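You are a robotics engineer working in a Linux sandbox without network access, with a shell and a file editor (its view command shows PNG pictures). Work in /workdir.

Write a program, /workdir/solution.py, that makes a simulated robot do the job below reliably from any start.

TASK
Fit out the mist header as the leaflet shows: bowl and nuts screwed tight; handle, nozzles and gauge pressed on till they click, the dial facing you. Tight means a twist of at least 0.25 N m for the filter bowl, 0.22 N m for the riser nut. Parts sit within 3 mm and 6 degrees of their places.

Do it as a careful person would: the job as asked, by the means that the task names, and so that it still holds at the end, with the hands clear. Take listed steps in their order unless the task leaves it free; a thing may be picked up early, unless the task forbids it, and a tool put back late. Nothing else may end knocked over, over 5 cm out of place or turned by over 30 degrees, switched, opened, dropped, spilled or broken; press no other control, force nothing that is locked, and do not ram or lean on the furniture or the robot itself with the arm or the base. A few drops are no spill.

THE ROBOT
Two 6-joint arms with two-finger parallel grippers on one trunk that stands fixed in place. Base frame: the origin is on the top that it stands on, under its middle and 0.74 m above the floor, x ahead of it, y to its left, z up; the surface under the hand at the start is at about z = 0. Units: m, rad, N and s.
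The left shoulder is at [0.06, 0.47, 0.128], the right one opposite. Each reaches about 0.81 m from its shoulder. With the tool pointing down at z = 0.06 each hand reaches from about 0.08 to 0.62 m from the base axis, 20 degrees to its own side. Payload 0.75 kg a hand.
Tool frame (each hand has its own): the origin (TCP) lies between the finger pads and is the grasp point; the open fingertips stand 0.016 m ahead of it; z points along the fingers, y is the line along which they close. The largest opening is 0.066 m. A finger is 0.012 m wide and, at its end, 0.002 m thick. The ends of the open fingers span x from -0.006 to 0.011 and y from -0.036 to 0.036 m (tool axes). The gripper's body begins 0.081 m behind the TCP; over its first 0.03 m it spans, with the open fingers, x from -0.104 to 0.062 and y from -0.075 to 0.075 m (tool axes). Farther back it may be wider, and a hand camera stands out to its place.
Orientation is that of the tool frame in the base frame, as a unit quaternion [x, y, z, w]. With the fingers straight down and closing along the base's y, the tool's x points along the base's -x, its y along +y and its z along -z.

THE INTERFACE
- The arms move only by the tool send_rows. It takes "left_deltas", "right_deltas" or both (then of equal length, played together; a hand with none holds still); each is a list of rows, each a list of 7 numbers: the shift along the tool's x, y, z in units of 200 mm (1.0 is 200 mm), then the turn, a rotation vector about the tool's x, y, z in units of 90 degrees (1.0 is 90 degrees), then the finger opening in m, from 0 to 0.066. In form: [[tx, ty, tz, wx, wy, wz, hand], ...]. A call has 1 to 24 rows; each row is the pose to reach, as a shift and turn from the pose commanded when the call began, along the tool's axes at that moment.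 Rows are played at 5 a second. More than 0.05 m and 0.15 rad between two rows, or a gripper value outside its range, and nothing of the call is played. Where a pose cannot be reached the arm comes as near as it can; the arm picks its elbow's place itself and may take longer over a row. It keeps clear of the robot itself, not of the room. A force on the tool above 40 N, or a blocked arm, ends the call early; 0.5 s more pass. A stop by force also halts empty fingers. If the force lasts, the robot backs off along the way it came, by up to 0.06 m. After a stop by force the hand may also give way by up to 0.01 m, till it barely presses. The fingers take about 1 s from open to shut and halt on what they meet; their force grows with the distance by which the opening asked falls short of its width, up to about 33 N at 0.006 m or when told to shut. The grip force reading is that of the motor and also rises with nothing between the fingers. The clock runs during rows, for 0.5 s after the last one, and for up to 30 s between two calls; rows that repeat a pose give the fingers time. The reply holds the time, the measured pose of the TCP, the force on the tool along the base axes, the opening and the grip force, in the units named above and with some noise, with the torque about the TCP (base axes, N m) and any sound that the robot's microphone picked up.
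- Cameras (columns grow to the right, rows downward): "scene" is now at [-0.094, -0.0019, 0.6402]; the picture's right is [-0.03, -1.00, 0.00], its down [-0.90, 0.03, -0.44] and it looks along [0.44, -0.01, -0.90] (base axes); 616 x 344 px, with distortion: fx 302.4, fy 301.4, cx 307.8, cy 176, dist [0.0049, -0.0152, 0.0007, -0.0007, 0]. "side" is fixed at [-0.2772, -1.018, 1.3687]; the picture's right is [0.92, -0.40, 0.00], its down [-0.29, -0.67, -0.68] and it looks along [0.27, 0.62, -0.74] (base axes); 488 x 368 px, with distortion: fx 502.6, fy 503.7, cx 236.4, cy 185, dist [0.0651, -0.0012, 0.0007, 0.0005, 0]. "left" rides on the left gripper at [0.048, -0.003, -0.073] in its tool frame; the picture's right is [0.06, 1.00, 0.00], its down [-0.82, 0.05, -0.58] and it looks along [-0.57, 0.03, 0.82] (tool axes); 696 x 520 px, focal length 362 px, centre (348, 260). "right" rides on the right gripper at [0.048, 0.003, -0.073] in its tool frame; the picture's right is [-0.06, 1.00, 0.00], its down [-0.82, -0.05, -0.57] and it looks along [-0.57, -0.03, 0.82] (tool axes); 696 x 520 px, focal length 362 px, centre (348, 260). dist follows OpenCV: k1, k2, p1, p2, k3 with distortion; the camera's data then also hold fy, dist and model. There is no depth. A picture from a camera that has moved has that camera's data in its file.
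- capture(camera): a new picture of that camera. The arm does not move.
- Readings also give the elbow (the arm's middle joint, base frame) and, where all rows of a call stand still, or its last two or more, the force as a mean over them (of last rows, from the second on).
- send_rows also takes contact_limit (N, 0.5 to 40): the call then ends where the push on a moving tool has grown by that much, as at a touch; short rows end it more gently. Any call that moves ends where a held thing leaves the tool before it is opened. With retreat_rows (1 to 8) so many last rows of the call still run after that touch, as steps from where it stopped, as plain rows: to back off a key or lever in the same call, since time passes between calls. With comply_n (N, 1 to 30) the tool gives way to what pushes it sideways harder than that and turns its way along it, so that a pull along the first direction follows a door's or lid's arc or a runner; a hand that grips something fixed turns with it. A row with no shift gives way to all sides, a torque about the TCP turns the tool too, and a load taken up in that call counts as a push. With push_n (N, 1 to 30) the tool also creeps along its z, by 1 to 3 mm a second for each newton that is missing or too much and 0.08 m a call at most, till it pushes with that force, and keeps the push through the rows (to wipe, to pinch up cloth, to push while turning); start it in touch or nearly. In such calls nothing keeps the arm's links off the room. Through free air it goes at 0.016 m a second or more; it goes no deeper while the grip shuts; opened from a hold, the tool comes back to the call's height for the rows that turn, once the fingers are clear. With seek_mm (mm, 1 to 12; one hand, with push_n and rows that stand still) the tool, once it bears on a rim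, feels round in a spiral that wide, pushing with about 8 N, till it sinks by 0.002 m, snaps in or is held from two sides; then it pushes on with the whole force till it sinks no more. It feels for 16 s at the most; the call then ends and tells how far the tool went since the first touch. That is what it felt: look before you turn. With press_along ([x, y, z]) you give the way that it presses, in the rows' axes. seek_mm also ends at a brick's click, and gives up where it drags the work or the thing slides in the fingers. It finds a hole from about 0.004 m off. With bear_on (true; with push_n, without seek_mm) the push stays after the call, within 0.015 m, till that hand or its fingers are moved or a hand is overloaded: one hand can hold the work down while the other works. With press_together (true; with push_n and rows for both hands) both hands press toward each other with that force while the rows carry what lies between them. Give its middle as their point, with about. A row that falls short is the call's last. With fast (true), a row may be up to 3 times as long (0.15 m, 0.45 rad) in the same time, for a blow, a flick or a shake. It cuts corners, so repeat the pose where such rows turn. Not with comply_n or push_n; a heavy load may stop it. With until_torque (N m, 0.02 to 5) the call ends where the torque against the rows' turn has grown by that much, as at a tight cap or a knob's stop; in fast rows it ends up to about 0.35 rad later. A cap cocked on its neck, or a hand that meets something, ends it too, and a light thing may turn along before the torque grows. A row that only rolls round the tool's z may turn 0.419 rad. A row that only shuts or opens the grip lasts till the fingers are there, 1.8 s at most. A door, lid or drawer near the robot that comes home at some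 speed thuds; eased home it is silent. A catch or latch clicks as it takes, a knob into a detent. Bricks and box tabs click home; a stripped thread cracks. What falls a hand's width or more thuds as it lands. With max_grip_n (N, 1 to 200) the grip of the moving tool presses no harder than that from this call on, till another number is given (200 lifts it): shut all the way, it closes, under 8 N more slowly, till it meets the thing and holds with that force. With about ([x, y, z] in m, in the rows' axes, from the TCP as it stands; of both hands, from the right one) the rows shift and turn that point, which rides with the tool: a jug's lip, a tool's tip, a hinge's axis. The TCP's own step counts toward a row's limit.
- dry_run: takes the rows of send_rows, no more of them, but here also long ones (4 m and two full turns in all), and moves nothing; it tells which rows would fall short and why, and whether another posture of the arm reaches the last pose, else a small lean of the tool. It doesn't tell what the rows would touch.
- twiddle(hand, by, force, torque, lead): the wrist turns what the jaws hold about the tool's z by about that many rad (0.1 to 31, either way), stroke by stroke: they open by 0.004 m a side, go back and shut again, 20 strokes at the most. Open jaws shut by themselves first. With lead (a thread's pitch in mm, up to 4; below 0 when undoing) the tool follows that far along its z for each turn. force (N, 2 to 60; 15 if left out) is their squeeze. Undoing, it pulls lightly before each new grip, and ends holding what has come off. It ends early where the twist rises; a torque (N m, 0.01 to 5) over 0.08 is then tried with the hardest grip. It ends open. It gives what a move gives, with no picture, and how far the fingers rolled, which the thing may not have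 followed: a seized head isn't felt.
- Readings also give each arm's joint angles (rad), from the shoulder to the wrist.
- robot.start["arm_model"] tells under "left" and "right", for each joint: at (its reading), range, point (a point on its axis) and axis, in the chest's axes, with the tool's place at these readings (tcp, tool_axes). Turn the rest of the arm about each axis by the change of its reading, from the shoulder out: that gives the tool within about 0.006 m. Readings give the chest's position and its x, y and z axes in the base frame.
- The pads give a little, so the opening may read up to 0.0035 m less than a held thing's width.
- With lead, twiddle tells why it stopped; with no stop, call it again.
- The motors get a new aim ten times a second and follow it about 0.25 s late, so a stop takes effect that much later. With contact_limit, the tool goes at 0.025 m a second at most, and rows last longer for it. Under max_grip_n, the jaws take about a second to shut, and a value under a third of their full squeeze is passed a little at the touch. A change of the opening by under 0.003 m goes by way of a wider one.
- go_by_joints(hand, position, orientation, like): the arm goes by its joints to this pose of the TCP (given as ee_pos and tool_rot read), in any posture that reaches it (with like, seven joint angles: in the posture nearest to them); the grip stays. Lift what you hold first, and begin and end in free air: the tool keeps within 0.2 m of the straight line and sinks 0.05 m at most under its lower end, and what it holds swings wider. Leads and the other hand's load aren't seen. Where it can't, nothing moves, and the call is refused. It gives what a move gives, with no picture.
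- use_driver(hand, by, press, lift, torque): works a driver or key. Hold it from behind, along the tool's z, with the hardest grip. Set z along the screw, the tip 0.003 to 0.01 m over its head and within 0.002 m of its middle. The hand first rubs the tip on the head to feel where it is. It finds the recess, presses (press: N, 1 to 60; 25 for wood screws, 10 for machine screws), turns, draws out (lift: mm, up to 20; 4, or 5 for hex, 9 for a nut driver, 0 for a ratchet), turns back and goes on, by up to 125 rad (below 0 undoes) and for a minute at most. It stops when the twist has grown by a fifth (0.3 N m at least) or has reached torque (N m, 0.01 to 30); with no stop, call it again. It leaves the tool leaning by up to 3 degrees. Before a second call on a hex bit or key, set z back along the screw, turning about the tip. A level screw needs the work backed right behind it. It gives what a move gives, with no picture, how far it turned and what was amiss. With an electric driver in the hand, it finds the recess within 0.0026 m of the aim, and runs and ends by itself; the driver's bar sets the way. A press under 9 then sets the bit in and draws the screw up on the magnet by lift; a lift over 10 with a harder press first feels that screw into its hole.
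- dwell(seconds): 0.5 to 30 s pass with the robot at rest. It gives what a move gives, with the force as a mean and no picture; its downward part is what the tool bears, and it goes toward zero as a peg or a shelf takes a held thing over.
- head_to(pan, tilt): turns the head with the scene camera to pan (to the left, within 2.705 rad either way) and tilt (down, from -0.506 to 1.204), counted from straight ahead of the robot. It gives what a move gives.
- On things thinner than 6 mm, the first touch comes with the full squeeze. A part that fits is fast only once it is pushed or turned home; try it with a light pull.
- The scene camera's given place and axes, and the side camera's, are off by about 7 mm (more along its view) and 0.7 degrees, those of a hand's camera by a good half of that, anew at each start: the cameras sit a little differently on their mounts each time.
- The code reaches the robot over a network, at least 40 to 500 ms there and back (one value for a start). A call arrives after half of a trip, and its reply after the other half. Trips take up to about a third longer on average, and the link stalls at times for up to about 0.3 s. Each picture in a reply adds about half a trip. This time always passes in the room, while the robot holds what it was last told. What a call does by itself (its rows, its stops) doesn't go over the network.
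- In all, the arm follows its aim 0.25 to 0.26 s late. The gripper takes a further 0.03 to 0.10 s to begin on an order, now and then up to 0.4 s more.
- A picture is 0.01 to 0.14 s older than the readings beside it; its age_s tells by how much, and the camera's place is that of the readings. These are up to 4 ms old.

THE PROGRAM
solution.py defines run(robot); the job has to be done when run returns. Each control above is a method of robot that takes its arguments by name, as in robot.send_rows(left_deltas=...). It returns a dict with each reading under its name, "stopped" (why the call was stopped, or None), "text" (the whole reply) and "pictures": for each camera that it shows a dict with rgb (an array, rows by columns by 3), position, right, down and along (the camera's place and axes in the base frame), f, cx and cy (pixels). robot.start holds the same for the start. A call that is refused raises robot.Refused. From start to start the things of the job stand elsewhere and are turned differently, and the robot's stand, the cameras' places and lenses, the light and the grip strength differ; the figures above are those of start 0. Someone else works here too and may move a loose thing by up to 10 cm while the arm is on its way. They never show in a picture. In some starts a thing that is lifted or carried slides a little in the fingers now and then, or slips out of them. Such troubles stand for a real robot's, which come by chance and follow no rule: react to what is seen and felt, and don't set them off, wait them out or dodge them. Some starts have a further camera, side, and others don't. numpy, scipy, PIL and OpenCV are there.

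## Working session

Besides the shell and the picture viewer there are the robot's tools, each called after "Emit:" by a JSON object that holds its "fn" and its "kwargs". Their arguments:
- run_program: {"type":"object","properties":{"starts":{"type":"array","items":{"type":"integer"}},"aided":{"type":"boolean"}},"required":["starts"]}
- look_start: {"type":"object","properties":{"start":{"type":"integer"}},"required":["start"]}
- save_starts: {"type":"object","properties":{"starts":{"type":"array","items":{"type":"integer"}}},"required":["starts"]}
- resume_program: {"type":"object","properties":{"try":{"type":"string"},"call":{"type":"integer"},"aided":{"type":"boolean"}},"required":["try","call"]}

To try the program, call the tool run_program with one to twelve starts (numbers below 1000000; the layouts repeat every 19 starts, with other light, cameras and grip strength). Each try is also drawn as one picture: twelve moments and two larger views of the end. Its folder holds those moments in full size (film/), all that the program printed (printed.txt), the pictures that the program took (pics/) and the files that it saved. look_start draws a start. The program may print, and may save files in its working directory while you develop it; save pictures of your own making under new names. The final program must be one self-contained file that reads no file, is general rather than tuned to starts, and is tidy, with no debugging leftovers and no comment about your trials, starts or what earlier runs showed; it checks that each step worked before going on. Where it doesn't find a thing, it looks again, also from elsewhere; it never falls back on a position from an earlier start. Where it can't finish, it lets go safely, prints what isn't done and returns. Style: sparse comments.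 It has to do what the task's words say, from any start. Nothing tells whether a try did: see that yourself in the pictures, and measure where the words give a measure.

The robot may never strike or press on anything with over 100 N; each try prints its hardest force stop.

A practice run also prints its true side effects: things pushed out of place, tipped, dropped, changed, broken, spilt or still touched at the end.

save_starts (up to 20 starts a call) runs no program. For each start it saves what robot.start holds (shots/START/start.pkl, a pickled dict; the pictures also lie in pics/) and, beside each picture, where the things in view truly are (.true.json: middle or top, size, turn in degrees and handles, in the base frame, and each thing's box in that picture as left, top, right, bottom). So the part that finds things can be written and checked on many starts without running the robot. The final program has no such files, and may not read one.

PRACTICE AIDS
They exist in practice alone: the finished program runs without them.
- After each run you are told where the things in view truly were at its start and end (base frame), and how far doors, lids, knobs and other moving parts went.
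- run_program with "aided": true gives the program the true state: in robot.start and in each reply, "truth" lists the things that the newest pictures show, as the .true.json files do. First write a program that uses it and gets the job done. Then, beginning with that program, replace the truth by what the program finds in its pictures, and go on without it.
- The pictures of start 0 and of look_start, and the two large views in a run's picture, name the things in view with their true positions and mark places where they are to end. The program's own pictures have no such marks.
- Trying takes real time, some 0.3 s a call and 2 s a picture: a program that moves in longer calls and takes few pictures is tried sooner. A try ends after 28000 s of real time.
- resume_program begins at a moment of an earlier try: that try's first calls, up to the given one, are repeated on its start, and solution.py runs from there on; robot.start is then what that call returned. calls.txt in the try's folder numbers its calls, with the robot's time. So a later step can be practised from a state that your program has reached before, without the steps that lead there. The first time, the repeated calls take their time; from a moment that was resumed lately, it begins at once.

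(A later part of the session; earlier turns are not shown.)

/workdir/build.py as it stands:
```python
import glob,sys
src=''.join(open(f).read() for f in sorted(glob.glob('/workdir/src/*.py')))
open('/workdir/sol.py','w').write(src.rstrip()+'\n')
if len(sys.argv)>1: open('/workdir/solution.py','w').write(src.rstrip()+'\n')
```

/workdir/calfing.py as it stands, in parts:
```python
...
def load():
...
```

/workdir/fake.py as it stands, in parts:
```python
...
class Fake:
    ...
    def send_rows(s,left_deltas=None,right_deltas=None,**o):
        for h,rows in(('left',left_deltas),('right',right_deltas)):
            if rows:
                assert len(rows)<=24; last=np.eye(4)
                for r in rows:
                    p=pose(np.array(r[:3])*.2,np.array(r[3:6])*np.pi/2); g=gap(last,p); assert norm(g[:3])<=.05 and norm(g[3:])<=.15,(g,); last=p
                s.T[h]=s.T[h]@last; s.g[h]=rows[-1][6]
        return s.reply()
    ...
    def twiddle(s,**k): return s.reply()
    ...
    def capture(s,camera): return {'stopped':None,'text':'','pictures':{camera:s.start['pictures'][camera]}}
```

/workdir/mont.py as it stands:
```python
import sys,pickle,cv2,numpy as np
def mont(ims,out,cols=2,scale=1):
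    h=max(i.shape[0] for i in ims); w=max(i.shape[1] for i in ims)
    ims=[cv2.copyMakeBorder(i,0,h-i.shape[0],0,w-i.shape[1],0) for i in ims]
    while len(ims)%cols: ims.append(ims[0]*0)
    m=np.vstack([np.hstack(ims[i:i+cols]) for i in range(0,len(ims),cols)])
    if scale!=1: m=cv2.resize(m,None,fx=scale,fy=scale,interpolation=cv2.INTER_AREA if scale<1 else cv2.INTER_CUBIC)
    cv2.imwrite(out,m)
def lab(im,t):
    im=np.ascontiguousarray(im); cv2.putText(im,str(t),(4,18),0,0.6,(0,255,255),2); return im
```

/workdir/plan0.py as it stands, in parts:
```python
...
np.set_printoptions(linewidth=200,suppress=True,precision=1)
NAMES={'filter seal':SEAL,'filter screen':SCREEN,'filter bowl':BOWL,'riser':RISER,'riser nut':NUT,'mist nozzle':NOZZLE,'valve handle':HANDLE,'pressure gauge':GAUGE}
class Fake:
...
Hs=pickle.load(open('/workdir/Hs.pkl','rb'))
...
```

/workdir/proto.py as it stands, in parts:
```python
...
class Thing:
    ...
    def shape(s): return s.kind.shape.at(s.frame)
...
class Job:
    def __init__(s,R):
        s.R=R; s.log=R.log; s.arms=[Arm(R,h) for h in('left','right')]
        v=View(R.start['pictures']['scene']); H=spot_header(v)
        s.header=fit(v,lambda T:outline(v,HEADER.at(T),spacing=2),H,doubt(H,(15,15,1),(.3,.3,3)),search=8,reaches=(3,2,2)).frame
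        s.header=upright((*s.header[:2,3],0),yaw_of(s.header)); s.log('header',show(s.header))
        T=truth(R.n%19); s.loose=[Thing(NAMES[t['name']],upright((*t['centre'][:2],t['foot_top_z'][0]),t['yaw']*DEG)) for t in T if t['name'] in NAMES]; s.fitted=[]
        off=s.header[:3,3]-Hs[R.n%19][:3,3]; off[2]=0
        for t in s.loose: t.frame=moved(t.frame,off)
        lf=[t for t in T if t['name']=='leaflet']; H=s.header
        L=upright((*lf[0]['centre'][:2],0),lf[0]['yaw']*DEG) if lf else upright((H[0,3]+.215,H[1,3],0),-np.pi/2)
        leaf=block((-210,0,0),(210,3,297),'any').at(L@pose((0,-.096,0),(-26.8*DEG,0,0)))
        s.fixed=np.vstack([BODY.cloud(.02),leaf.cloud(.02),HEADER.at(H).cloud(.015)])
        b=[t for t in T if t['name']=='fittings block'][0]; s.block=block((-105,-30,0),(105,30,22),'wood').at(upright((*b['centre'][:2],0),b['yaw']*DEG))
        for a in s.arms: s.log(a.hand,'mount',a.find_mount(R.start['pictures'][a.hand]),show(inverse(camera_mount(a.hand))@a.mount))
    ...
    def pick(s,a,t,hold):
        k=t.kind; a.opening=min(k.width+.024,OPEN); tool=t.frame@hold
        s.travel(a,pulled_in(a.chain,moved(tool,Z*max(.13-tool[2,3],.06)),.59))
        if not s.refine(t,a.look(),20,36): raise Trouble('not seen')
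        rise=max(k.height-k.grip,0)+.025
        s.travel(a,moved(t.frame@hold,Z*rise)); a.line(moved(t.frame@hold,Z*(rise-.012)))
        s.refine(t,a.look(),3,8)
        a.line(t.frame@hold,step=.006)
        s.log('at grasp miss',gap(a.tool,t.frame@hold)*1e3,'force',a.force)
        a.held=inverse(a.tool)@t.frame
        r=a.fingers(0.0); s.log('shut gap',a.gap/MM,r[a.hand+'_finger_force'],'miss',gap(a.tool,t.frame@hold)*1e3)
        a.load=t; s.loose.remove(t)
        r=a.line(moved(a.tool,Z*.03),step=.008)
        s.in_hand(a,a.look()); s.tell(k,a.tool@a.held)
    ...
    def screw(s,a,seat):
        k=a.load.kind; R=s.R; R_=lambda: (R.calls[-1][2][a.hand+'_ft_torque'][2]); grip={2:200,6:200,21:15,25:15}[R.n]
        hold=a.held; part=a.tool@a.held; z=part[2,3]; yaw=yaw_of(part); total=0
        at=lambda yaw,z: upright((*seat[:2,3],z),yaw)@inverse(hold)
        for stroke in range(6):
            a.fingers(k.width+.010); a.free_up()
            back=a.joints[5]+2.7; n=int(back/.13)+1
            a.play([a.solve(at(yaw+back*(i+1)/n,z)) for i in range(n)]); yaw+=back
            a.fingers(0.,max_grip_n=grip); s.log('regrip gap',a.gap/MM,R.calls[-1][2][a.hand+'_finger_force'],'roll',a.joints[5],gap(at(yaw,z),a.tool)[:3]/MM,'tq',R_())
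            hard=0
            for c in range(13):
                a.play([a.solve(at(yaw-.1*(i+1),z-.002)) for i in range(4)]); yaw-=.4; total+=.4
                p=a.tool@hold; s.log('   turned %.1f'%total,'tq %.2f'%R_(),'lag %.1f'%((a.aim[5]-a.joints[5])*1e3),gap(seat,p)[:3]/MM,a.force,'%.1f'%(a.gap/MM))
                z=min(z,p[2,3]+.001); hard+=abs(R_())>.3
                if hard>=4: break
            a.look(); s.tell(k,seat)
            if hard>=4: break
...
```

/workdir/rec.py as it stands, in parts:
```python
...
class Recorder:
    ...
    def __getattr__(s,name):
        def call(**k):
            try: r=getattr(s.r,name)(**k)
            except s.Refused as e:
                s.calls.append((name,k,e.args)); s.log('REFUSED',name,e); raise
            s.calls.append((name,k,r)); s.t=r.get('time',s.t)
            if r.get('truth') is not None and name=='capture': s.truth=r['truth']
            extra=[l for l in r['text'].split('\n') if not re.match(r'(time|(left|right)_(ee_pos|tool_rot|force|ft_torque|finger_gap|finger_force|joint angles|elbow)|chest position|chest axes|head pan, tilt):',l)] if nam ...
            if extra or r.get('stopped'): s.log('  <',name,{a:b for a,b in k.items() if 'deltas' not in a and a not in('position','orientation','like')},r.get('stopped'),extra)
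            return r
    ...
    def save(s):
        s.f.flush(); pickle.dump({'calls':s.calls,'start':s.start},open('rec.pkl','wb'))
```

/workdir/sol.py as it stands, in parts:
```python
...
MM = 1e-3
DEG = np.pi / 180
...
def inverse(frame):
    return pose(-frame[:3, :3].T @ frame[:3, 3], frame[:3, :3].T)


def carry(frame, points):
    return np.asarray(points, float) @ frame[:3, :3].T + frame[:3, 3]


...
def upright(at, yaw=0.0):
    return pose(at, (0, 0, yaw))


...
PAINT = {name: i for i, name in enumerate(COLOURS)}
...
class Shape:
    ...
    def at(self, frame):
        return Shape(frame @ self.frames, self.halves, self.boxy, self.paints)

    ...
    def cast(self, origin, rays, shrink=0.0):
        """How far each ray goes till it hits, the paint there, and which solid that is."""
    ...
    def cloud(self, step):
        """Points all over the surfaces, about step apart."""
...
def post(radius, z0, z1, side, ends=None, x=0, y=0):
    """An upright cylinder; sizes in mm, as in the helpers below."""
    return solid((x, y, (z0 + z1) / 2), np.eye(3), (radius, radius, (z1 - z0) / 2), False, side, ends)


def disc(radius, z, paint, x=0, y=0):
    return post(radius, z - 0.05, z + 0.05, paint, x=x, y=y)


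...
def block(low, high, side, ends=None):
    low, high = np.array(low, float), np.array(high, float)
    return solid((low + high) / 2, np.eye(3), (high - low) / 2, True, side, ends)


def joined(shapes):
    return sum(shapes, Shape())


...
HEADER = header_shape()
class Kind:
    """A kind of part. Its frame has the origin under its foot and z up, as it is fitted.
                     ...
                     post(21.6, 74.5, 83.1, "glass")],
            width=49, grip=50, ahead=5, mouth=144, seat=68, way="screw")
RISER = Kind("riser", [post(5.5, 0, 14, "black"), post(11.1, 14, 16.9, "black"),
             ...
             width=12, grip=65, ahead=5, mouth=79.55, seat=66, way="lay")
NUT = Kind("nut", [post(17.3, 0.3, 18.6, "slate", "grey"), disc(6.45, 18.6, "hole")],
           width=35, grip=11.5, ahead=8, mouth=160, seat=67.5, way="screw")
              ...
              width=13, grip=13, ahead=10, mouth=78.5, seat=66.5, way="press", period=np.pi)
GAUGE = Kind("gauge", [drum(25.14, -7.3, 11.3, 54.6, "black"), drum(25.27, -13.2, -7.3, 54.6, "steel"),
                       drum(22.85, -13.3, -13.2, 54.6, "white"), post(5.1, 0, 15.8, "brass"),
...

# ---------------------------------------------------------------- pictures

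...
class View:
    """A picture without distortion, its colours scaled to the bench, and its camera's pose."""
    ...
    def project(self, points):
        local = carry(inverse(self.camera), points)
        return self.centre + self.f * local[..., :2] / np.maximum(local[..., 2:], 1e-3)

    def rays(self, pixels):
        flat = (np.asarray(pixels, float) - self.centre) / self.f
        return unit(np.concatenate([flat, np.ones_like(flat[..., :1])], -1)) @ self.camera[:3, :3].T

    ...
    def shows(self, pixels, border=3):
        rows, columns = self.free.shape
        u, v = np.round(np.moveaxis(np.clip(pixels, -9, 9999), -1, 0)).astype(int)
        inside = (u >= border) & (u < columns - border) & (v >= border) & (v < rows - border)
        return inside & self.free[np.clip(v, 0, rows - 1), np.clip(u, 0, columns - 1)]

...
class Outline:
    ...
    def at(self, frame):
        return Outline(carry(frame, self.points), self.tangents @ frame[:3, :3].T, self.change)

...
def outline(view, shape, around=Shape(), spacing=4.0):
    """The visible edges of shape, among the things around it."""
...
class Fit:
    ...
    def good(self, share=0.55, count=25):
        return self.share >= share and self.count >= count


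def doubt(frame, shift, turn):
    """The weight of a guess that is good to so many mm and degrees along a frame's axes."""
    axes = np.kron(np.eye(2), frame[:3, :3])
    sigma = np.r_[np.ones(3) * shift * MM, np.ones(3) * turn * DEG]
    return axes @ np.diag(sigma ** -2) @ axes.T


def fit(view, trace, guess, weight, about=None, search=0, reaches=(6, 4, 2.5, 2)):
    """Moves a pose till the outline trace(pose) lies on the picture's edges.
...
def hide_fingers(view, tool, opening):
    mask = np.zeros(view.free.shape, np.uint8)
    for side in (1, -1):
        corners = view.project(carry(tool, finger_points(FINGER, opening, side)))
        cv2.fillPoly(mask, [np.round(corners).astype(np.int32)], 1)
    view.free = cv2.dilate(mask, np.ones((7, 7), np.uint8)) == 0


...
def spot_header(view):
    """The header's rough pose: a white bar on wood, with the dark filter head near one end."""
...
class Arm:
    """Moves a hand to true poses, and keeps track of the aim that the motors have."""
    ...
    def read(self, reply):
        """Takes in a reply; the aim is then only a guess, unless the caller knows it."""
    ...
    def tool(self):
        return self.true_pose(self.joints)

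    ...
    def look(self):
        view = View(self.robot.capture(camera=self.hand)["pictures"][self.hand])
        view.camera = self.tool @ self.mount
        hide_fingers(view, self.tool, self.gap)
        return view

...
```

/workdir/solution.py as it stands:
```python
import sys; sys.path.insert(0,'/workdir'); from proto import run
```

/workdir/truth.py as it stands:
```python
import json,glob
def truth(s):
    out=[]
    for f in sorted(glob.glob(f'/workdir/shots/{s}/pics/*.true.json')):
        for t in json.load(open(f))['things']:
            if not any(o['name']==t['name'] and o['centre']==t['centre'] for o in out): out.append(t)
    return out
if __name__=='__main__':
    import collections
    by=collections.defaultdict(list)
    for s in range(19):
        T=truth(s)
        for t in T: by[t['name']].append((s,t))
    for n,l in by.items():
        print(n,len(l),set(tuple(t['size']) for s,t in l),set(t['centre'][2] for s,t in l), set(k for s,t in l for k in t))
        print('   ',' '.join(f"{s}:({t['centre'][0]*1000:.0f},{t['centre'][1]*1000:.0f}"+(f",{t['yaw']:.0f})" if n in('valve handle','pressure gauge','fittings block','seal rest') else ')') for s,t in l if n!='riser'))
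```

```bash
cd /workdir && sed -i 's/|chest position|chest axes|head pan, tilt):/|chest position|chest axes|head pan, tilt|(left|right)_mean force|(left|right) joints allow[^:]*|stops so far):/' rec.py && grep -v "< send_rows {} None" runs/013_start25/log.txt | grep -B1 -A8 "tq 0.[2-9]" | cut -c1-150 | head -14
cat > exp2.py <<'E'
import pickle,os
from sol import *
from rec import Recorder
def run(robot):
    R=Recorder(robot); mode=open('/workdir/mode').read().split(); hand=mode[0]
    st=dict(pickle.load(open(f'/workdir/shots/{R.n%19}/start.pkl','rb'))); st.update({k:v for k,v in robot.start.items() if k!='pictures'}); R.start=st
    a=Arm(R,hand); a.opening=0.
    def say(t,r): print(t,'roll %.3f'%a.joints[5],'tq',r[hand+'_ft_torque'][2],'pos',(a.tool[:3,3]-p0)/MM,'F',a.force,'gap %.1f'%(a.gap/MM),r[hand+'_finger_force'],(r['stopped'] or '')[:150])
    def tell():
        a.look(); print('  truth',[(t['yaw'],t['foot_top_z'][0]) for t in R.truth if t['name'] in('filter bowl','riser nut') and t['centre'][2]>.06])
    p0=a.tool[:3,3]
    if mode[1]=='tw':
        r=a.read(R.twiddle(hand=hand,by=8.0,force=15.0,torque=0.35,lead=3.0)); say('tw',r); print(r['text'][r['text'].index('head pan'):]); tell()
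    else:
        for lim in (.15,.2,.15,.15):
            r=a.read(R.send_rows(**{hand+'_deltas':[[0,0,0,0,0,.03*(i+1)/1.5708,0.] for i in range(24 if lim==.15 and 'r' not in dir() else 5)]},until_torque=lim)); say(lim,r); tell()
    R.save()
E
echo "left tw" > mode; echo "import sys; sys.path.insert(0,'/workdir'); from exp2 import run" > solution.py
```

```text
[126 269]    turned 18.8 tq 0.14 lag 8.9 [ 0.3 -0.1  4.5] [ 5.   7.6 -0.1] 34.6
[127 270]    turned 19.2 tq 0.38 lag 19.9 [ 0.6 -0.3  4.4] [ 3.8  5.7 -0.8] 34.6
[128 273]    turned 19.6 tq 0.13 lag 7.2 [ 0.7 -0.4  4.5] [ 3.1  5.5 -0.3] 35.0
[129 274]    turned 20.0 tq 0.27 lag 12.9 [ 0.3 -0.1  4.1] [3.7 5.3 0.7] 35.3
[130 276]    turned 20.4 tq 0.33 lag 9.0 [ 0.3 -0.7  3.8] [ 3.8  3.7 -0.2] 35.3
[131 279]    turned 20.8 tq 0.31 lag 8.3 [ 0.  -1.3  3.8] [ 4.4  2.6 -0.8] 34.2
[132 279] TRUTH {'name': 'riser nut', 'centre': [0.29, -0.07, 0.078], 'yaw': 79.0, 'tilt': 0, 'foot_top_z': [0.069, 0.088]} believed [295.7 -69.2  67.
[136 292]   < send_rows {'max_grip_n': 15} None ['left_mean force: [0.03, -0.05, 0.09]', 'right_mean force: [2.57, 5.2, -0.19]', "right joints allow a
[136 292] regrip gap 34.6 13.8 roll -2.641 [-0.3 -0.2  0.9] tq -0.03
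[137 294]    turned 21.2 tq 0.13 lag 11.7 [1.6 0.2 5.1] [-0.4 -4.1  0.7] 34.6
[138 295]    turned 21.6 tq 0.23 lag 13.3 [ 5.2 -1.5  5.2] [-1.6 -6.9  0.6] 34.6
[139 298]    turned 22.0 tq 0.20 lag 5.1 [ 9.1 -8.2  4.9] [ -2.3 -11.7   1.8] 30.8
[140 299]    turned 22.4 tq 0.30 lag 11.6 [  8.  -15.9   4.7] [ -8.3 -22.2   7.2] 25.1
[141 301]    turned 22.8 tq 0.56 lag 21.1 [  1.9 -22.8   4.8] [-15.6 -35.1  10.8] 16.7
```

Emit:
{"fn": "resume_program", "kwargs": {"try": "013_start2", "call": 147, "aided": true}}

```text
start 2: the program ran to its end; ended at 321 s after 2 calls; force stops 0; side effects: ml bowl is still touched; picture: runs/014_start2/film.png
truly, at the start (base frame, m): filter seal middle [0.211, 0.289, 0.021], turned -101.0 degrees; filter screen middle [0.332, 0.108, 0.039], turned -164.0 degrees; riser middle [0.284, -0.149, 0.056], turned -91.0 degrees; riser middle [0.283, -0.194, 0.056], turned -91.0 degrees; riser middle [0.283, -0.239, 0.056], turned -91.0 degrees; valve handle middle [0.307, 0.317, 0.01], turned 109.0 degrees; filter bowl middle [0.172, 0.173, 0.043], turned -28.0 degrees; pressure gauge middle [0.18, -0.088, 0.04], turned 16.0 degrees; riser nut middle [0.555, -0.24, 0.01], turned -138.0 degrees; mist nozzle middle [0.345, -0.449, 0.016], turned -25.0 degrees; riser nut middle [0.16, -0.34, 0.01], turned 70.0 degrees; mist nozzle middle [0.174, -0.254, 0.016], turned -45.0 degrees; riser nut middle [0.399, -0.393, 0.01], turned -30.0 degrees; mist nozzle middle [0.464, -0.246, 0.016], turned -46.0 degrees; leaflet middle [0.604, 0.085, 0.133], turned -101.0 degrees; fittings block middle [0.283, -0.159, 0.011], turned -91.0 degrees
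truly, at the end (base frame, m): filter seal middle [0.39, 0.105, 0.066], turned 15.0 degrees; filter screen middle [0.39, 0.105, 0.103], turned -165.0 degrees; riser middle [0.284, -0.149, 0.056], turned -91.0 degrees; riser middle [0.283, -0.194, 0.056], turned -91.0 degrees; riser middle [0.283, -0.239, 0.056], turned -91.0 degrees; valve handle middle [0.307, 0.317, 0.01], turned 109.0 degrees; filter bowl middle [0.39, 0.105, 0.111], turned 23.0 degrees; pressure gauge middle [0.18, -0.088, 0.04], turned 16.0 degrees; riser nut middle [0.555, -0.24, 0.01], turned -138.0 degrees; mist nozzle middle [0.345, -0.449, 0.016], turned -25.0 degrees; riser nut middle [0.16, -0.34, 0.01], turned 70.0 degrees; mist nozzle middle [0.174, -0.254, 0.016], turned -45.0 degrees; riser nut middle [0.399, -0.393, 0.01], turned -30.0 degrees; mist nozzle middle [0.464, -0.246, 0.016], turned -46.0 degrees; leaflet middle [0.604, 0.085, 0.133], turned -101.0 degrees; seal rest middle [0.21, 0.289, 0.009], turned -101.0 degrees
tw roll 1.970 tq -0.03 pos [50.8  2.7 -9.8] F [-2.1  2.2  0.6] gap 0.0 0.5 the grip shut on nothing
head pan, tilt: [-0.148, 0.998]
fingers rolled: 2.618
strokes: 2
stopped: the grip shut on nothing
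  truth [(23.0, 0.069)]
```

```bash
cd /workdir && cat > exp2.py <<'E'
import pickle,os
from sol import *
from rec import Recorder
def run(robot):
    R=Recorder(robot); mode=open('/workdir/mode').read().split(); hand=mode[0]
    st=dict(pickle.load(open(f'/workdir/shots/{R.n%19}/start.pkl','rb'))); st.update({k:v for k,v in robot.start.items() if k!='pictures'}); R.start=st
    a=Arm(R,hand); a.opening=0.
    def say(t,r): print(t,'roll %.3f'%a.joints[5],'tq',r[hand+'_ft_torque'],'pos',(inverse(T0)@a.tool)[:3,3]/MM,'F',T0[:3,:3].T@a.force,'gap %.1f'%(a.gap/MM),r[hand+'_finger_force'],(r['stopped'] or '')[:150])
    def tell():
        a.look(); print('  truth',[(t['yaw'],t['foot_top_z'][0]) for t in R.truth if t['name'] in('filter bowl','riser nut') and t['centre'][2]>.06])
    T0=a.tool; tell()
    for i in range(12):
        r=a.read(R.send_rows(**{hand+'_deltas':[[0,0,0,0,0,.04/1.5708,0.]]})); say(i,r)
        if i%4==3: tell()
    R.capture(camera='scene')
    R.save()
E
python3 - <<'E'
import pickle
from mont import *
d=pickle.load(open('runs/013_start2/rec.pkl','rb'))
caps=[(i,r['pictures'][k['camera']]['rgb'][:,:,::-1]) for i,(n,k,r) in enumerate(d['calls']) if n=='capture']
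print([i for i,_ in caps])
sel=[c for c in caps if c[0]>=60][:12]
mont([lab(im.copy(),i) for i,im in (sel[1],sel[2],sel[5],sel[7])],'view/a.png',2)
E
```

```text
[7, 9, 11, 15, 17, 19, 22, 25, 29, 32, 34, 38, 41, 43, 46, 50, 52, 54, 58, 61, 63, 66, 70, 72, 74, 82, 99, 117, 135, 153]
```

Emit:
{"fn": "resume_program", "kwargs": {"try": "013_start2", "call": 149, "aided": true}}

```text
start 2: the program ran to its end; ended at 293 s after 17 calls; force stops 0; side effects: ml bowl is still touched; picture: runs/015_start2/film.png
truly, at the start (base frame, m): filter seal middle [0.211, 0.289, 0.021], turned -101.0 degrees; filter screen middle [0.332, 0.108, 0.039], turned -164.0 degrees; riser middle [0.284, -0.149, 0.056], turned -91.0 degrees; riser middle [0.283, -0.194, 0.056], turned -91.0 degrees; riser middle [0.283, -0.239, 0.056], turned -91.0 degrees; valve handle middle [0.307, 0.317, 0.01], turned 109.0 degrees; filter bowl middle [0.172, 0.173, 0.043], turned -28.0 degrees; pressure gauge middle [0.18, -0.088, 0.04], turned 16.0 degrees; riser nut middle [0.555, -0.24, 0.01], turned -138.0 degrees; mist nozzle middle [0.345, -0.449, 0.016], turned -25.0 degrees; riser nut middle [0.16, -0.34, 0.01], turned 70.0 degrees; mist nozzle middle [0.174, -0.254, 0.016], turned -45.0 degrees; riser nut middle [0.399, -0.393, 0.01], turned -30.0 degrees; mist nozzle middle [0.464, -0.246, 0.016], turned -46.0 degrees; leaflet middle [0.604, 0.085, 0.133], turned -101.0 degrees; fittings block middle [0.283, -0.159, 0.011], turned -91.0 degrees
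truly, at the end (base frame, m): filter seal middle [0.39, 0.105, 0.066], turned 14.0 degrees; filter screen middle [0.39, 0.105, 0.103], turned -165.0 degrees; riser middle [0.284, -0.149, 0.056], turned -91.0 degrees; riser middle [0.283, -0.194, 0.056], turned -91.0 degrees; riser middle [0.283, -0.239, 0.056], turned -91.0 degrees; valve handle middle [0.307, 0.317, 0.01], turned 109.0 degrees; filter bowl middle [0.39, 0.105, 0.111], turned 22.0 degrees; pressure gauge middle [0.18, -0.088, 0.04], turned 16.0 degrees; riser nut middle [0.555, -0.24, 0.01], turned -138.0 degrees; mist nozzle middle [0.345, -0.449, 0.016], turned -25.0 degrees; riser nut middle [0.16, -0.34, 0.01], turned 70.0 degrees; mist nozzle middle [0.174, -0.254, 0.016], turned -45.0 degrees; riser nut middle [0.399, -0.393, 0.01], turned -30.0 degrees; mist nozzle middle [0.464, -0.246, 0.016], turned -46.0 degrees; leaflet middle [0.604, 0.085, 0.133], turned -101.0 degrees; seal rest middle [0.21, 0.289, 0.009], turned -101.0 degrees
  truth [(32.0, 0.069)]
0 roll 0.890 tq [-0.01, 0.68, 0.15] pos [ 0.1  0.1 -0. ] F [-6.2  8.2  1. ] gap 48.0 22.3 
1 roll 0.932 tq [0.04, 0.61, 0.24] pos [0.  0.2 0. ] F [-7.4  8.1  0.6] gap 48.0 22.2 
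2 roll 0.969 tq [0.0, 0.56, 0.37] pos [0.2 0.1 0.1] F [-7.1  8.   0.3] gap 48.0 22.5 
3 roll 1.005 tq [-0.04, 0.32, 0.49] pos [0.3 0.2 0.2] F [-5.5  6.6 -0.1] gap 48.0 22.6 
  truth [(24.0, 0.069)]
4 roll 1.044 tq [-0.17, 0.27, 0.54] pos [0.7 0.3 0.1] F [-5.6  6.4  0.8] gap 48.0 22.1 
5 roll 1.084 tq [-0.16, 0.26, 0.4] pos [1.6 0.6 0. ] F [-5.4  6.   1.3] gap 48.0 21.7 
6 roll 1.124 tq [-0.08, 0.27, 0.5] pos [2.3 1.  0.3] F [-3.8  4.9  0.8] gap 48.0 22.2 
7 roll 1.162 tq [-0.07, 0.25, 0.52] pos [2.9 1.2 0.1] F [-2.2  3.4  0.4] gap 48.0 22.3 
  truth [(23.0, 0.069)]
8 roll 1.201 tq [0.06, 0.26, 0.67] pos [3.7 1.4 0.4] F [-4.   6.5 -2. ] gap 48.0 22.6 
9 roll 1.255 tq [0.1, 0.38, 0.17] pos [4.8 2.3 0.3] F [-3.6  5.8  0.5] gap 47.6 21.3 
10 roll 1.295 tq [0.24, 0.32, 0.32] pos [5.5 3.  0.3] F [-0.5  2.6  3.3] gap 47.2 19.3 
11 roll 1.337 tq [0.07, 0.31, 0.28] pos [6.1 4.  0.5] F [-2.4  5.4  0.5] gap 46.4 19.2 
  truth [(22.0, 0.069)]
```

View /workdir/view/a.png

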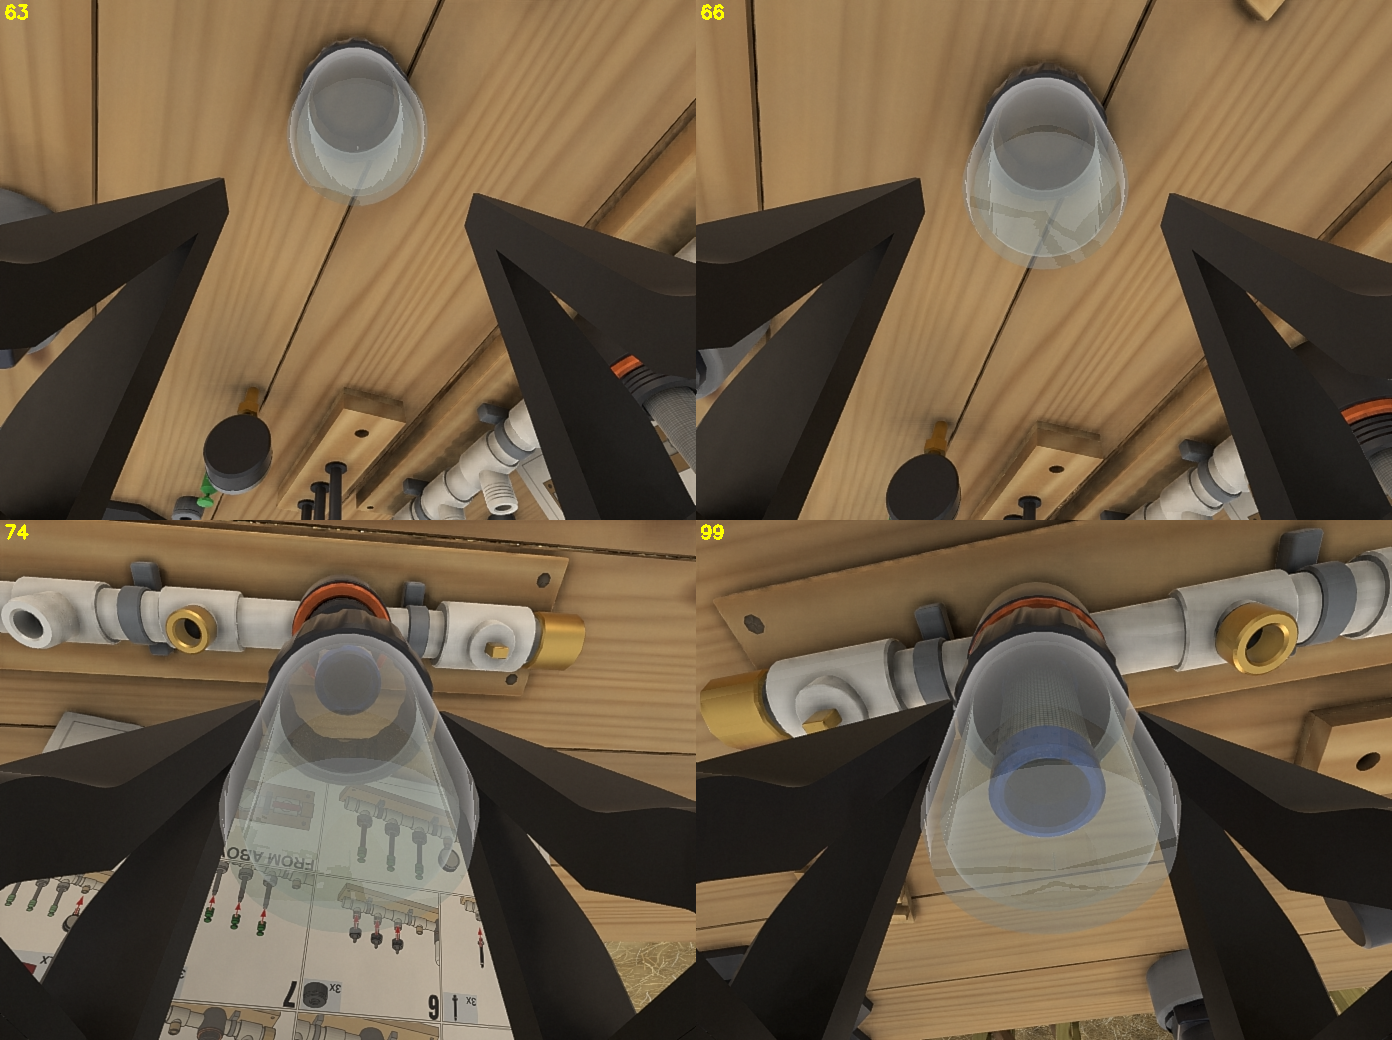

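```bash
cd /workdir && grep -n "heard" runs/013_start*/log.txt | sed 's/\[.left_mean.*allow[^]]*\]//' | cut -c1-60,200-400; python3 - <<'E'
import pickle
from mont import *
d=pickle.load(open('runs/013_start6/rec.pkl','rb'))
print([ (i,[l for l in r['text'].split('\n') if 'heard' in l]) for i,(n,k,r) in enumerate(d['calls']) if not isinstance(r,tuple) and 'heard' in r['text']])
caps={i+1:r['pictures'][k['camera']]['rgb'][:,:,::-1] for i,(n,k,r) in enumerate(d['calls']) if n=='capture'}
ims=[lab(cv2.resize(caps[i][40:280,240:460],None,fx=2,fy=2,interpolation=cv2.INTER_CUBIC),i) for i in (43,47,51,141,145,150)]
mont(ims,'view/a.png',3)
E
```

```text
runs/013_start6/log.txt:289:[154 307]   < send_rows {'push_n
[(153, ['heard: snap'])]
```

View /workdir/view/a.png

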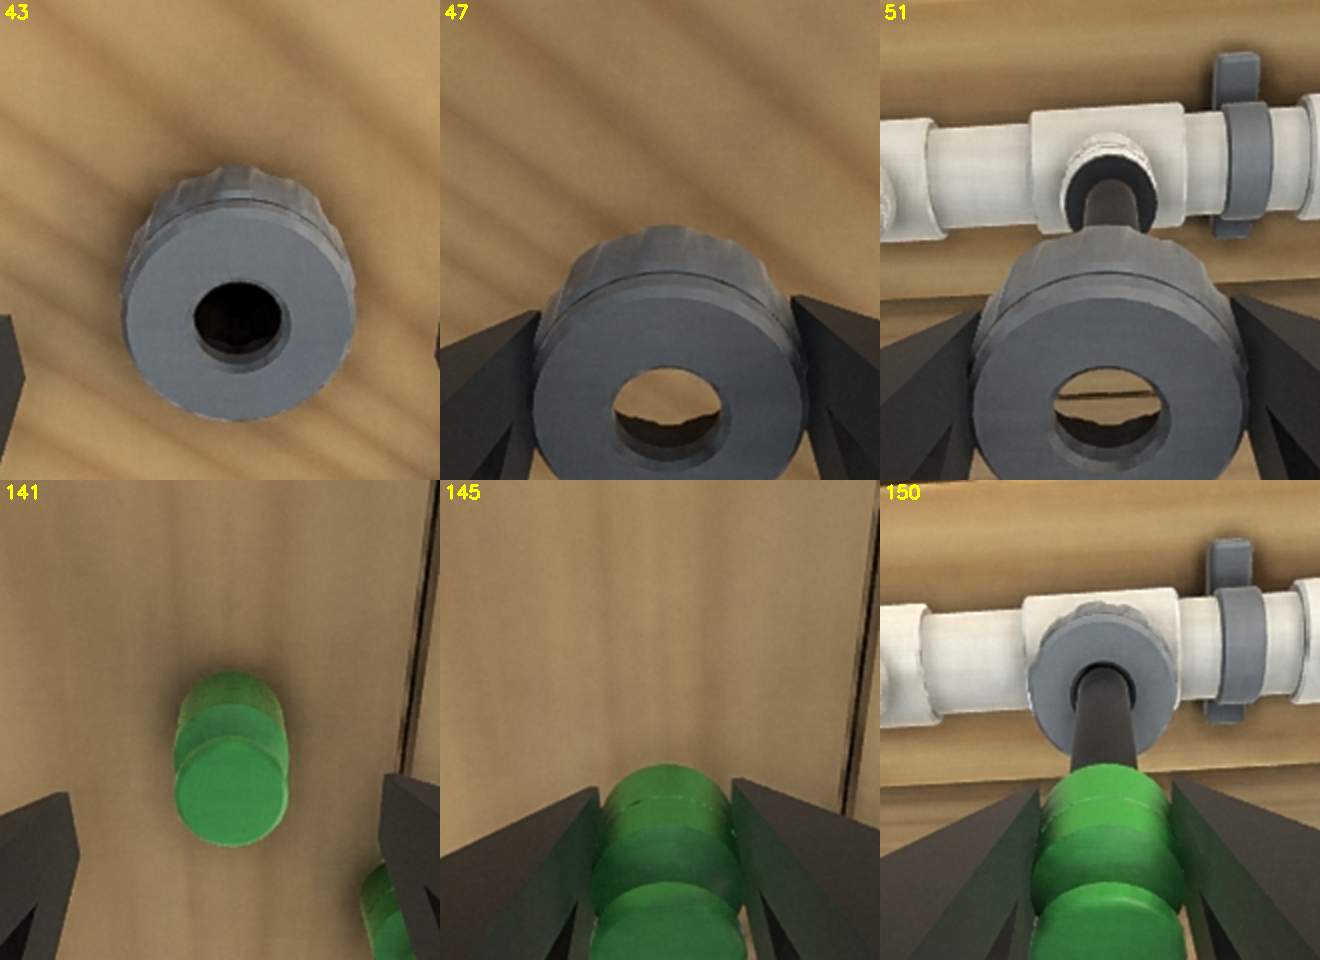

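```bash
cd /workdir && cat partviews.py | head -30; python3 - <<'E'
import pickle
from truth import truth
d=pickle.load(open('partviews.pkl','rb')); print(type(d),len(d)); x=d[0]; print([type(v) for v in (x.values() if isinstance(x,dict) else x)], x.keys() if isinstance(x,dict) else '')
print({t['name']:t['size'] for t in truth(0)})
E
```

```text
from hdrviews import *
from truth import truth
HP={(3,0):(.34,.10),(5,4):(.34,.10),(5,9):(.44,0.0),(5,11):(.44,.15),(5,14):(.44,0.0)}
out=[]
for (run,st),hp in HP.items():
    d=pickle.load(open(f'runs/00{run}_start{st}/rec.pkl','rb')); S=d['shots']; H=upright((*hp,0),-np.pi/2)
    for h in ('left','right'):
        M,f=mount(d['start']['pictures'][h] if run==3 else [s for s in S if s['tag']=='fing' and s['cam']==h][0],h,.066)
        ch=Chain(d['start']['arm_model'][h],np.array(d['start']['chest position'])); mis=Misreading(ch); L=[]
        for s in S:
            if s['cam']!=h: continue
            w=handview(s,h,.066,M); read=w.camera@inverse(nominal(h)); q=ch.solve(read,np.array(s['state'][h+'_joint angles'])[ch.used])
            tool=nudged(read,mis.error(q)); w.camera=tool@M; L.append((s,read,q))
            if s['tag'] not in('kin','hdr','hdrside','hdrend'): continue
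            g=fit(w,lambda T:outline(w,HEADER.at(T)),H,mis.weight(q),about=tool[:3,3],search=50,reaches=(12,8,6,4,2.5,2,2))
            if g.good(.65,150): mis.learn(q,gap(read,H@inverse(g.frame)@tool),g.weight)
        for s,read,q in L: out.append(dict(pic=s,h=h,M=M,tool=nudged(read,mis.error(q)),st=st,H=H,T=truth(st)))
pickle.dump(out,open('partviews.pkl','wb')); print(len(out))
<class 'list'> 271
[<class 'dict'>, <class 'str'>, <class 'numpy.ndarray'>, <class 'numpy.ndarray'>, <class 'int'>, <class 'numpy.ndarray'>, <class 'list'>] dict_keys(['pic', 'h', 'M', 'tool', 'st', 'H', 'T'])
{'filter seal': [0.054, 0.054, 0.005], 'filter screen': [0.025, 0.025, 0.077], 'riser': [0.022, 0.022, 0.095], 'valve handle': [0.06, 0.014, 0.02], 'filter bowl': [0.054, 0.054, 0.085], 'pressure gauge': [0.05, 0.024, 0.08], 'riser nut': [0.036, 0.036, 0.019], 'mist nozzle': [0.019, 0.019, 0.032], 'fittings block': [0.21, 0.06, 0.022], 'seal rest': [0.08, 0.07, 0.018]}
```

```bash
cd /workdir && python3 - <<'E'
s=open('src/c_parts.py').read()
a=s.index('NUT = Kind('); b=s.index('GAUGE = Kind(')
s=s[:a]+'''NUT = Kind("nut", [post(17.2, 0.5, 16.8, "grey"), post(16.1, 16.8, 19, "grey"), disc(6.45, 19, "hole")],
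           width=35, grip=12, ahead=9, mouth=161, seat=69, way="screw")
NOZZLE = Kind("nozzle", [post(9.3, 0.5, 18.1, "green"), post(1.6, 18.1, 29.2, "green"),
                         post(8.37, 29.2, 32, "green")],
              width=19, grip=12, ahead=8, mouth=161, seat=150.5, way="press")
HANDLE = Kind("handle", [block((-29.7, -6.6, 1), (29.7, 6.6, 20), "red")],
              width=14, grip=13, ahead=10, mouth=78.5, seat=66, way="press", period=np.pi)
'''+s[b:]
s=s.replace('mouth=144, seat=68,','mouth=144, seat=69,')
open('src/c_parts.py','w').write(s)
E
python3 build.py
cat > data.py <<'E'
import pickle
from sol import *
from truth import truth
from plan0 import NAMES,Hs
np.set_printoptions(linewidth=200,suppress=True,precision=2)
def things(s): return [(NAMES[t['name']],upright((*t['centre'][:2],t['foot_top_z'][0]),t['yaw']*DEG)) for t in truth(s%19) if t['name'] in NAMES]
def scene_pics():
    out=[(s,pickle.load(open(f'/workdir/shots/{s}/start.pkl','rb'))['pictures']['scene']) for s in range(19)]
    for s in (4,9,11,14):
        out+=[(s,p) for p in pickle.load(open(f'/workdir/runs/005_start{s}/rec.pkl','rb'))['shots'] if p['cam']=='scene']
    return out
def scene_views():
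    for s,p in scene_pics():
        v=View(p); H=spot_header(v); H=fit(v,lambda T:outline(v,HEADER.at(T),spacing=2),H,doubt(H,(15,15,1),(.3,.3,3)),search=8,reaches=(3,2,2)).frame
        v.camera=upright((*np.round(Hs[s][:2,3],2),0),-np.pi/2)@inverse(H)@v.camera
        yield s,v
def hand_views(step=1):
    for x in pickle.load(open('/workdir/partviews.pkl','rb'))[::step]:
        v=View(x['pic']); v.camera=x['tool']@x['M']; hide_fingers(v,x['tool'],.066); yield x['st'],v
E
cat > col.py <<'E'
from data import *
import collections
def feat(c): l=np.log(c+8); return np.stack([l[...,1],l[...,0]-l[...,1],l[...,1]-l[...,2]],-1)
for name,gen in (('scene',scene_views()),('hand',hand_views(6))):
    D=collections.defaultdict(list)
    for s,v in gen:
        T=things(s); H=HEADER.at(Hs[s]); allp=H+joined(k.shape.at(f) for k,f in T)
        for k,f in T+[(None,Hs[s])]:
            sh=k.shape if k else HEADER
            if k:
                if not v.shows(v.project(f[:3,3]),15): continue
                g=fit(v,lambda F:outline(v,sh.at(F),H,spacing=2),f,doubt(f,(8,8,.5),(.1,.1,3 if k.period else .01)),search=5,reaches=(3,2))
                if not g.good(.45,10): continue
                f=g.frame
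            px=v.project(carry(f,sh.cloud(.01))); lo,hi=px.min(0)-3,px.max(0)+3; P=np.random.uniform(lo,hi,(600,2)); P=P[v.shows(P)]
            if not len(P): continue
            hits=[sh.at(f).cast(v.eye,v.rays(P+d))[1] for d in ((0,0),(.8,0),(-.8,0),(0,.8),(0,-.8))]; ok=(np.array(hits)==hits[0]).all(0)
            c=feat(v.rgb[np.round(P[:,1]).astype(int),np.round(P[:,0]).astype(int)])
            for n,i in PAINT.items():
                m=ok&(hits[0]==i)
                if m.sum()>2: D[((k.name if k else 'hdr') if n!='wood' else '',n)]+=list(c[m][:20])
    print(name)
    for key in sorted(D):
        a=np.array(D[key]); q=np.percentile(a,[10,50,90],axis=0); print('  %-7s %-7s %5d'%(*key,len(a)),q[:,0],q[:,1],q[:,2])
E
python3 col.py
```

```text
scene
          wood     6860 [4.34 4.67 4.82] [0.24 0.29 0.34] [0.32 0.38 0.45]
  bowl    black     450 [3.46 3.72 4.04] [0.13 0.21 0.28] [0.09 0.18 0.34]
  bowl    glass     460 [4.35 4.78 4.95] [0.06 0.09 0.13] [0.06 0.11 0.16]
  gauge   black     460 [3.82 4.06 4.23] [0.06 0.12 0.21] [0.01 0.07 0.2 ]
  gauge   brass      37 [3.93 4.11 4.27] [0.34 0.39 0.42] [0.5  0.63 0.73]
  gauge   steel     272 [4.59 4.93 5.11] [0.07 0.11 0.18] [0.04 0.08 0.17]
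  gauge   white     100 [5.   5.18 5.29] [0.14 0.15 0.18] [0.12 0.14 0.17]
  handle  red       460 [3.48 4.12 4.32] [0.74 0.94 1.12] [0.11 0.18 0.34]
  hdr     any        66 [3.76 4.11 4.45] [0.2  0.26 0.29] [0.18 0.32 0.38]
  hdr     black     325 [3.62 3.83 4.14] [0.07 0.12 0.2 ] [0.01 0.06 0.18]
  hdr     bore        6 [4.02 4.27 4.93] [0.09 0.12 0.15] [0.14 0.16 0.17]
  hdr     brass     213 [4.44 4.88 5.07] [0.18 0.27 0.38] [0.22 0.54 0.77]
  hdr     grey      101 [4.47 4.64 5.07] [0.07 0.11 0.13] [0.05 0.09 0.12]
  hdr     hole       52 [2.2  2.89 3.95] [0.   0.06 0.14] [-0.06  0.02  0.09]
  hdr     slate      51 [3.6  4.12 4.3 ] [0.1  0.16 0.24] [0.07 0.16 0.3 ]
  hdr     white     460 [4.9  5.16 5.26] [0.1  0.13 0.15] [0.1  0.12 0.16]
  nozzle  green    1380 [4.3  4.74 5.  ] [-0.6  -0.45 -0.15] [0.56 0.66 0.79]
  nut     grey     1380 [4.2  4.65 4.76] [0.04 0.08 0.15] [0.02 0.05 0.14]
  nut     hole      678 [2.25 3.05 3.81] [-0.09  0.03  0.12] [-0.12 -0.    0.08]
  riser   black    1380 [3.53 3.82 4.  ] [0.15 0.2  0.3 ] [0.1  0.17 0.33]
  screen  blue      281 [3.88 4.35 4.61] [-0.23 -0.12  0.11] [-0.4  -0.32 -0.09]
  screen  hole      324 [3.   3.34 4.5 ] [-0.52 -0.24  0.07] [-0.64 -0.44 -0.08]
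  screen  mesh      420 [4.28 4.56 4.78] [0.07 0.13 0.18] [-0.01  0.11  0.18]
  seal    orange    458 [4.33 4.55 4.67] [0.55 0.6  0.64] [0.44 0.49 0.55]
hand
          wood     6250 [4.2  4.68 4.94] [0.15 0.27 0.32] [0.19 0.38 0.45]
  bowl    black     360 [3.38 3.77 4.25] [0.09 0.19 0.25] [0.03 0.16 0.27]
  bowl    glass     360 [4.29 4.71 4.98] [0.05 0.09 0.14] [0.04 0.11 0.22]
  gauge   black     320 [3.66 4.03 4.27] [0.04 0.11 0.22] [-0.    0.06  0.23]
  gauge   brass     217 [3.88 4.13 4.35] [0.25 0.42 0.47] [0.27 0.83 0.99]
  gauge   steel     269 [4.45 4.81 5.06] [0.03 0.09 0.23] [0.01 0.08 0.32]
  gauge   white     120 [4.88 4.99 5.14] [0.13 0.14 0.16] [0.12 0.13 0.15]
  handle  red       320 [3.45 4.09 4.34] [0.23 0.96 1.07] [0.07 0.15 0.36]
  hdr     any        26 [3.61 3.78 4.34] [0.17 0.25 0.3 ] [0.15 0.28 0.35]
  hdr     black     394 [3.53 3.9  4.61] [0.04 0.1  0.25] [-0.    0.07  0.33]
  hdr     bore       12 [3.42 5.09 5.36] [0.07 0.09 0.12] [0.07 0.1  0.17]
  hdr     brass     292 [4.23 4.72 5.18] [0.12 0.28 0.44] [0.12 0.58 0.87]
  hdr     grey      152 [4.17 4.76 5.22] [0.04 0.11 0.18] [0.03 0.1  0.18]
  hdr     hole       48 [2.79 3.86 4.38] [0.01 0.06 0.18] [-0.04  0.02  0.15]
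  hdr     screw       6 [4.45 4.59 4.85] [0.25 0.26 0.29] [0.37 0.38 0.42]
  hdr     slate     120 [3.76 4.48 4.97] [0.06 0.17 0.3 ] [0.04 0.17 0.42]
  hdr     white     785 [4.42 5.07 5.3 ] [0.08 0.12 0.26] [0.08 0.13 0.37]
  nozzle  green    1320 [4.1  4.68 5.03] [-0.66 -0.52 -0.14] [0.52 0.66 0.8 ]
  nut     grey     1080 [3.96 4.66 4.88] [0.03 0.07 0.12] [0.   0.05 0.12]
  nut     hole      833 [2.33 3.34 4.23] [0.   0.07 0.17] [-0.03  0.04  0.16]
  riser   black    1472 [3.55 3.82 4.13] [0.08 0.15 0.25] [0.03 0.1  0.29]
  screen  blue      200 [3.89 4.43 4.71] [-0.36 -0.26  0.08] [-0.47 -0.41 -0.16]
  screen  hole      164 [2.99 3.54 3.98] [-0.55 -0.34  0.01] [-0.58 -0.45 -0.05]
  screen  mesh      204 [4.29 4.54 4.83] [0.1  0.13 0.18] [0.07 0.13 0.19]
  seal    orange    240 [4.36 4.62 4.73] [0.59 0.68 0.73] [0.46 0.55 0.63]
```

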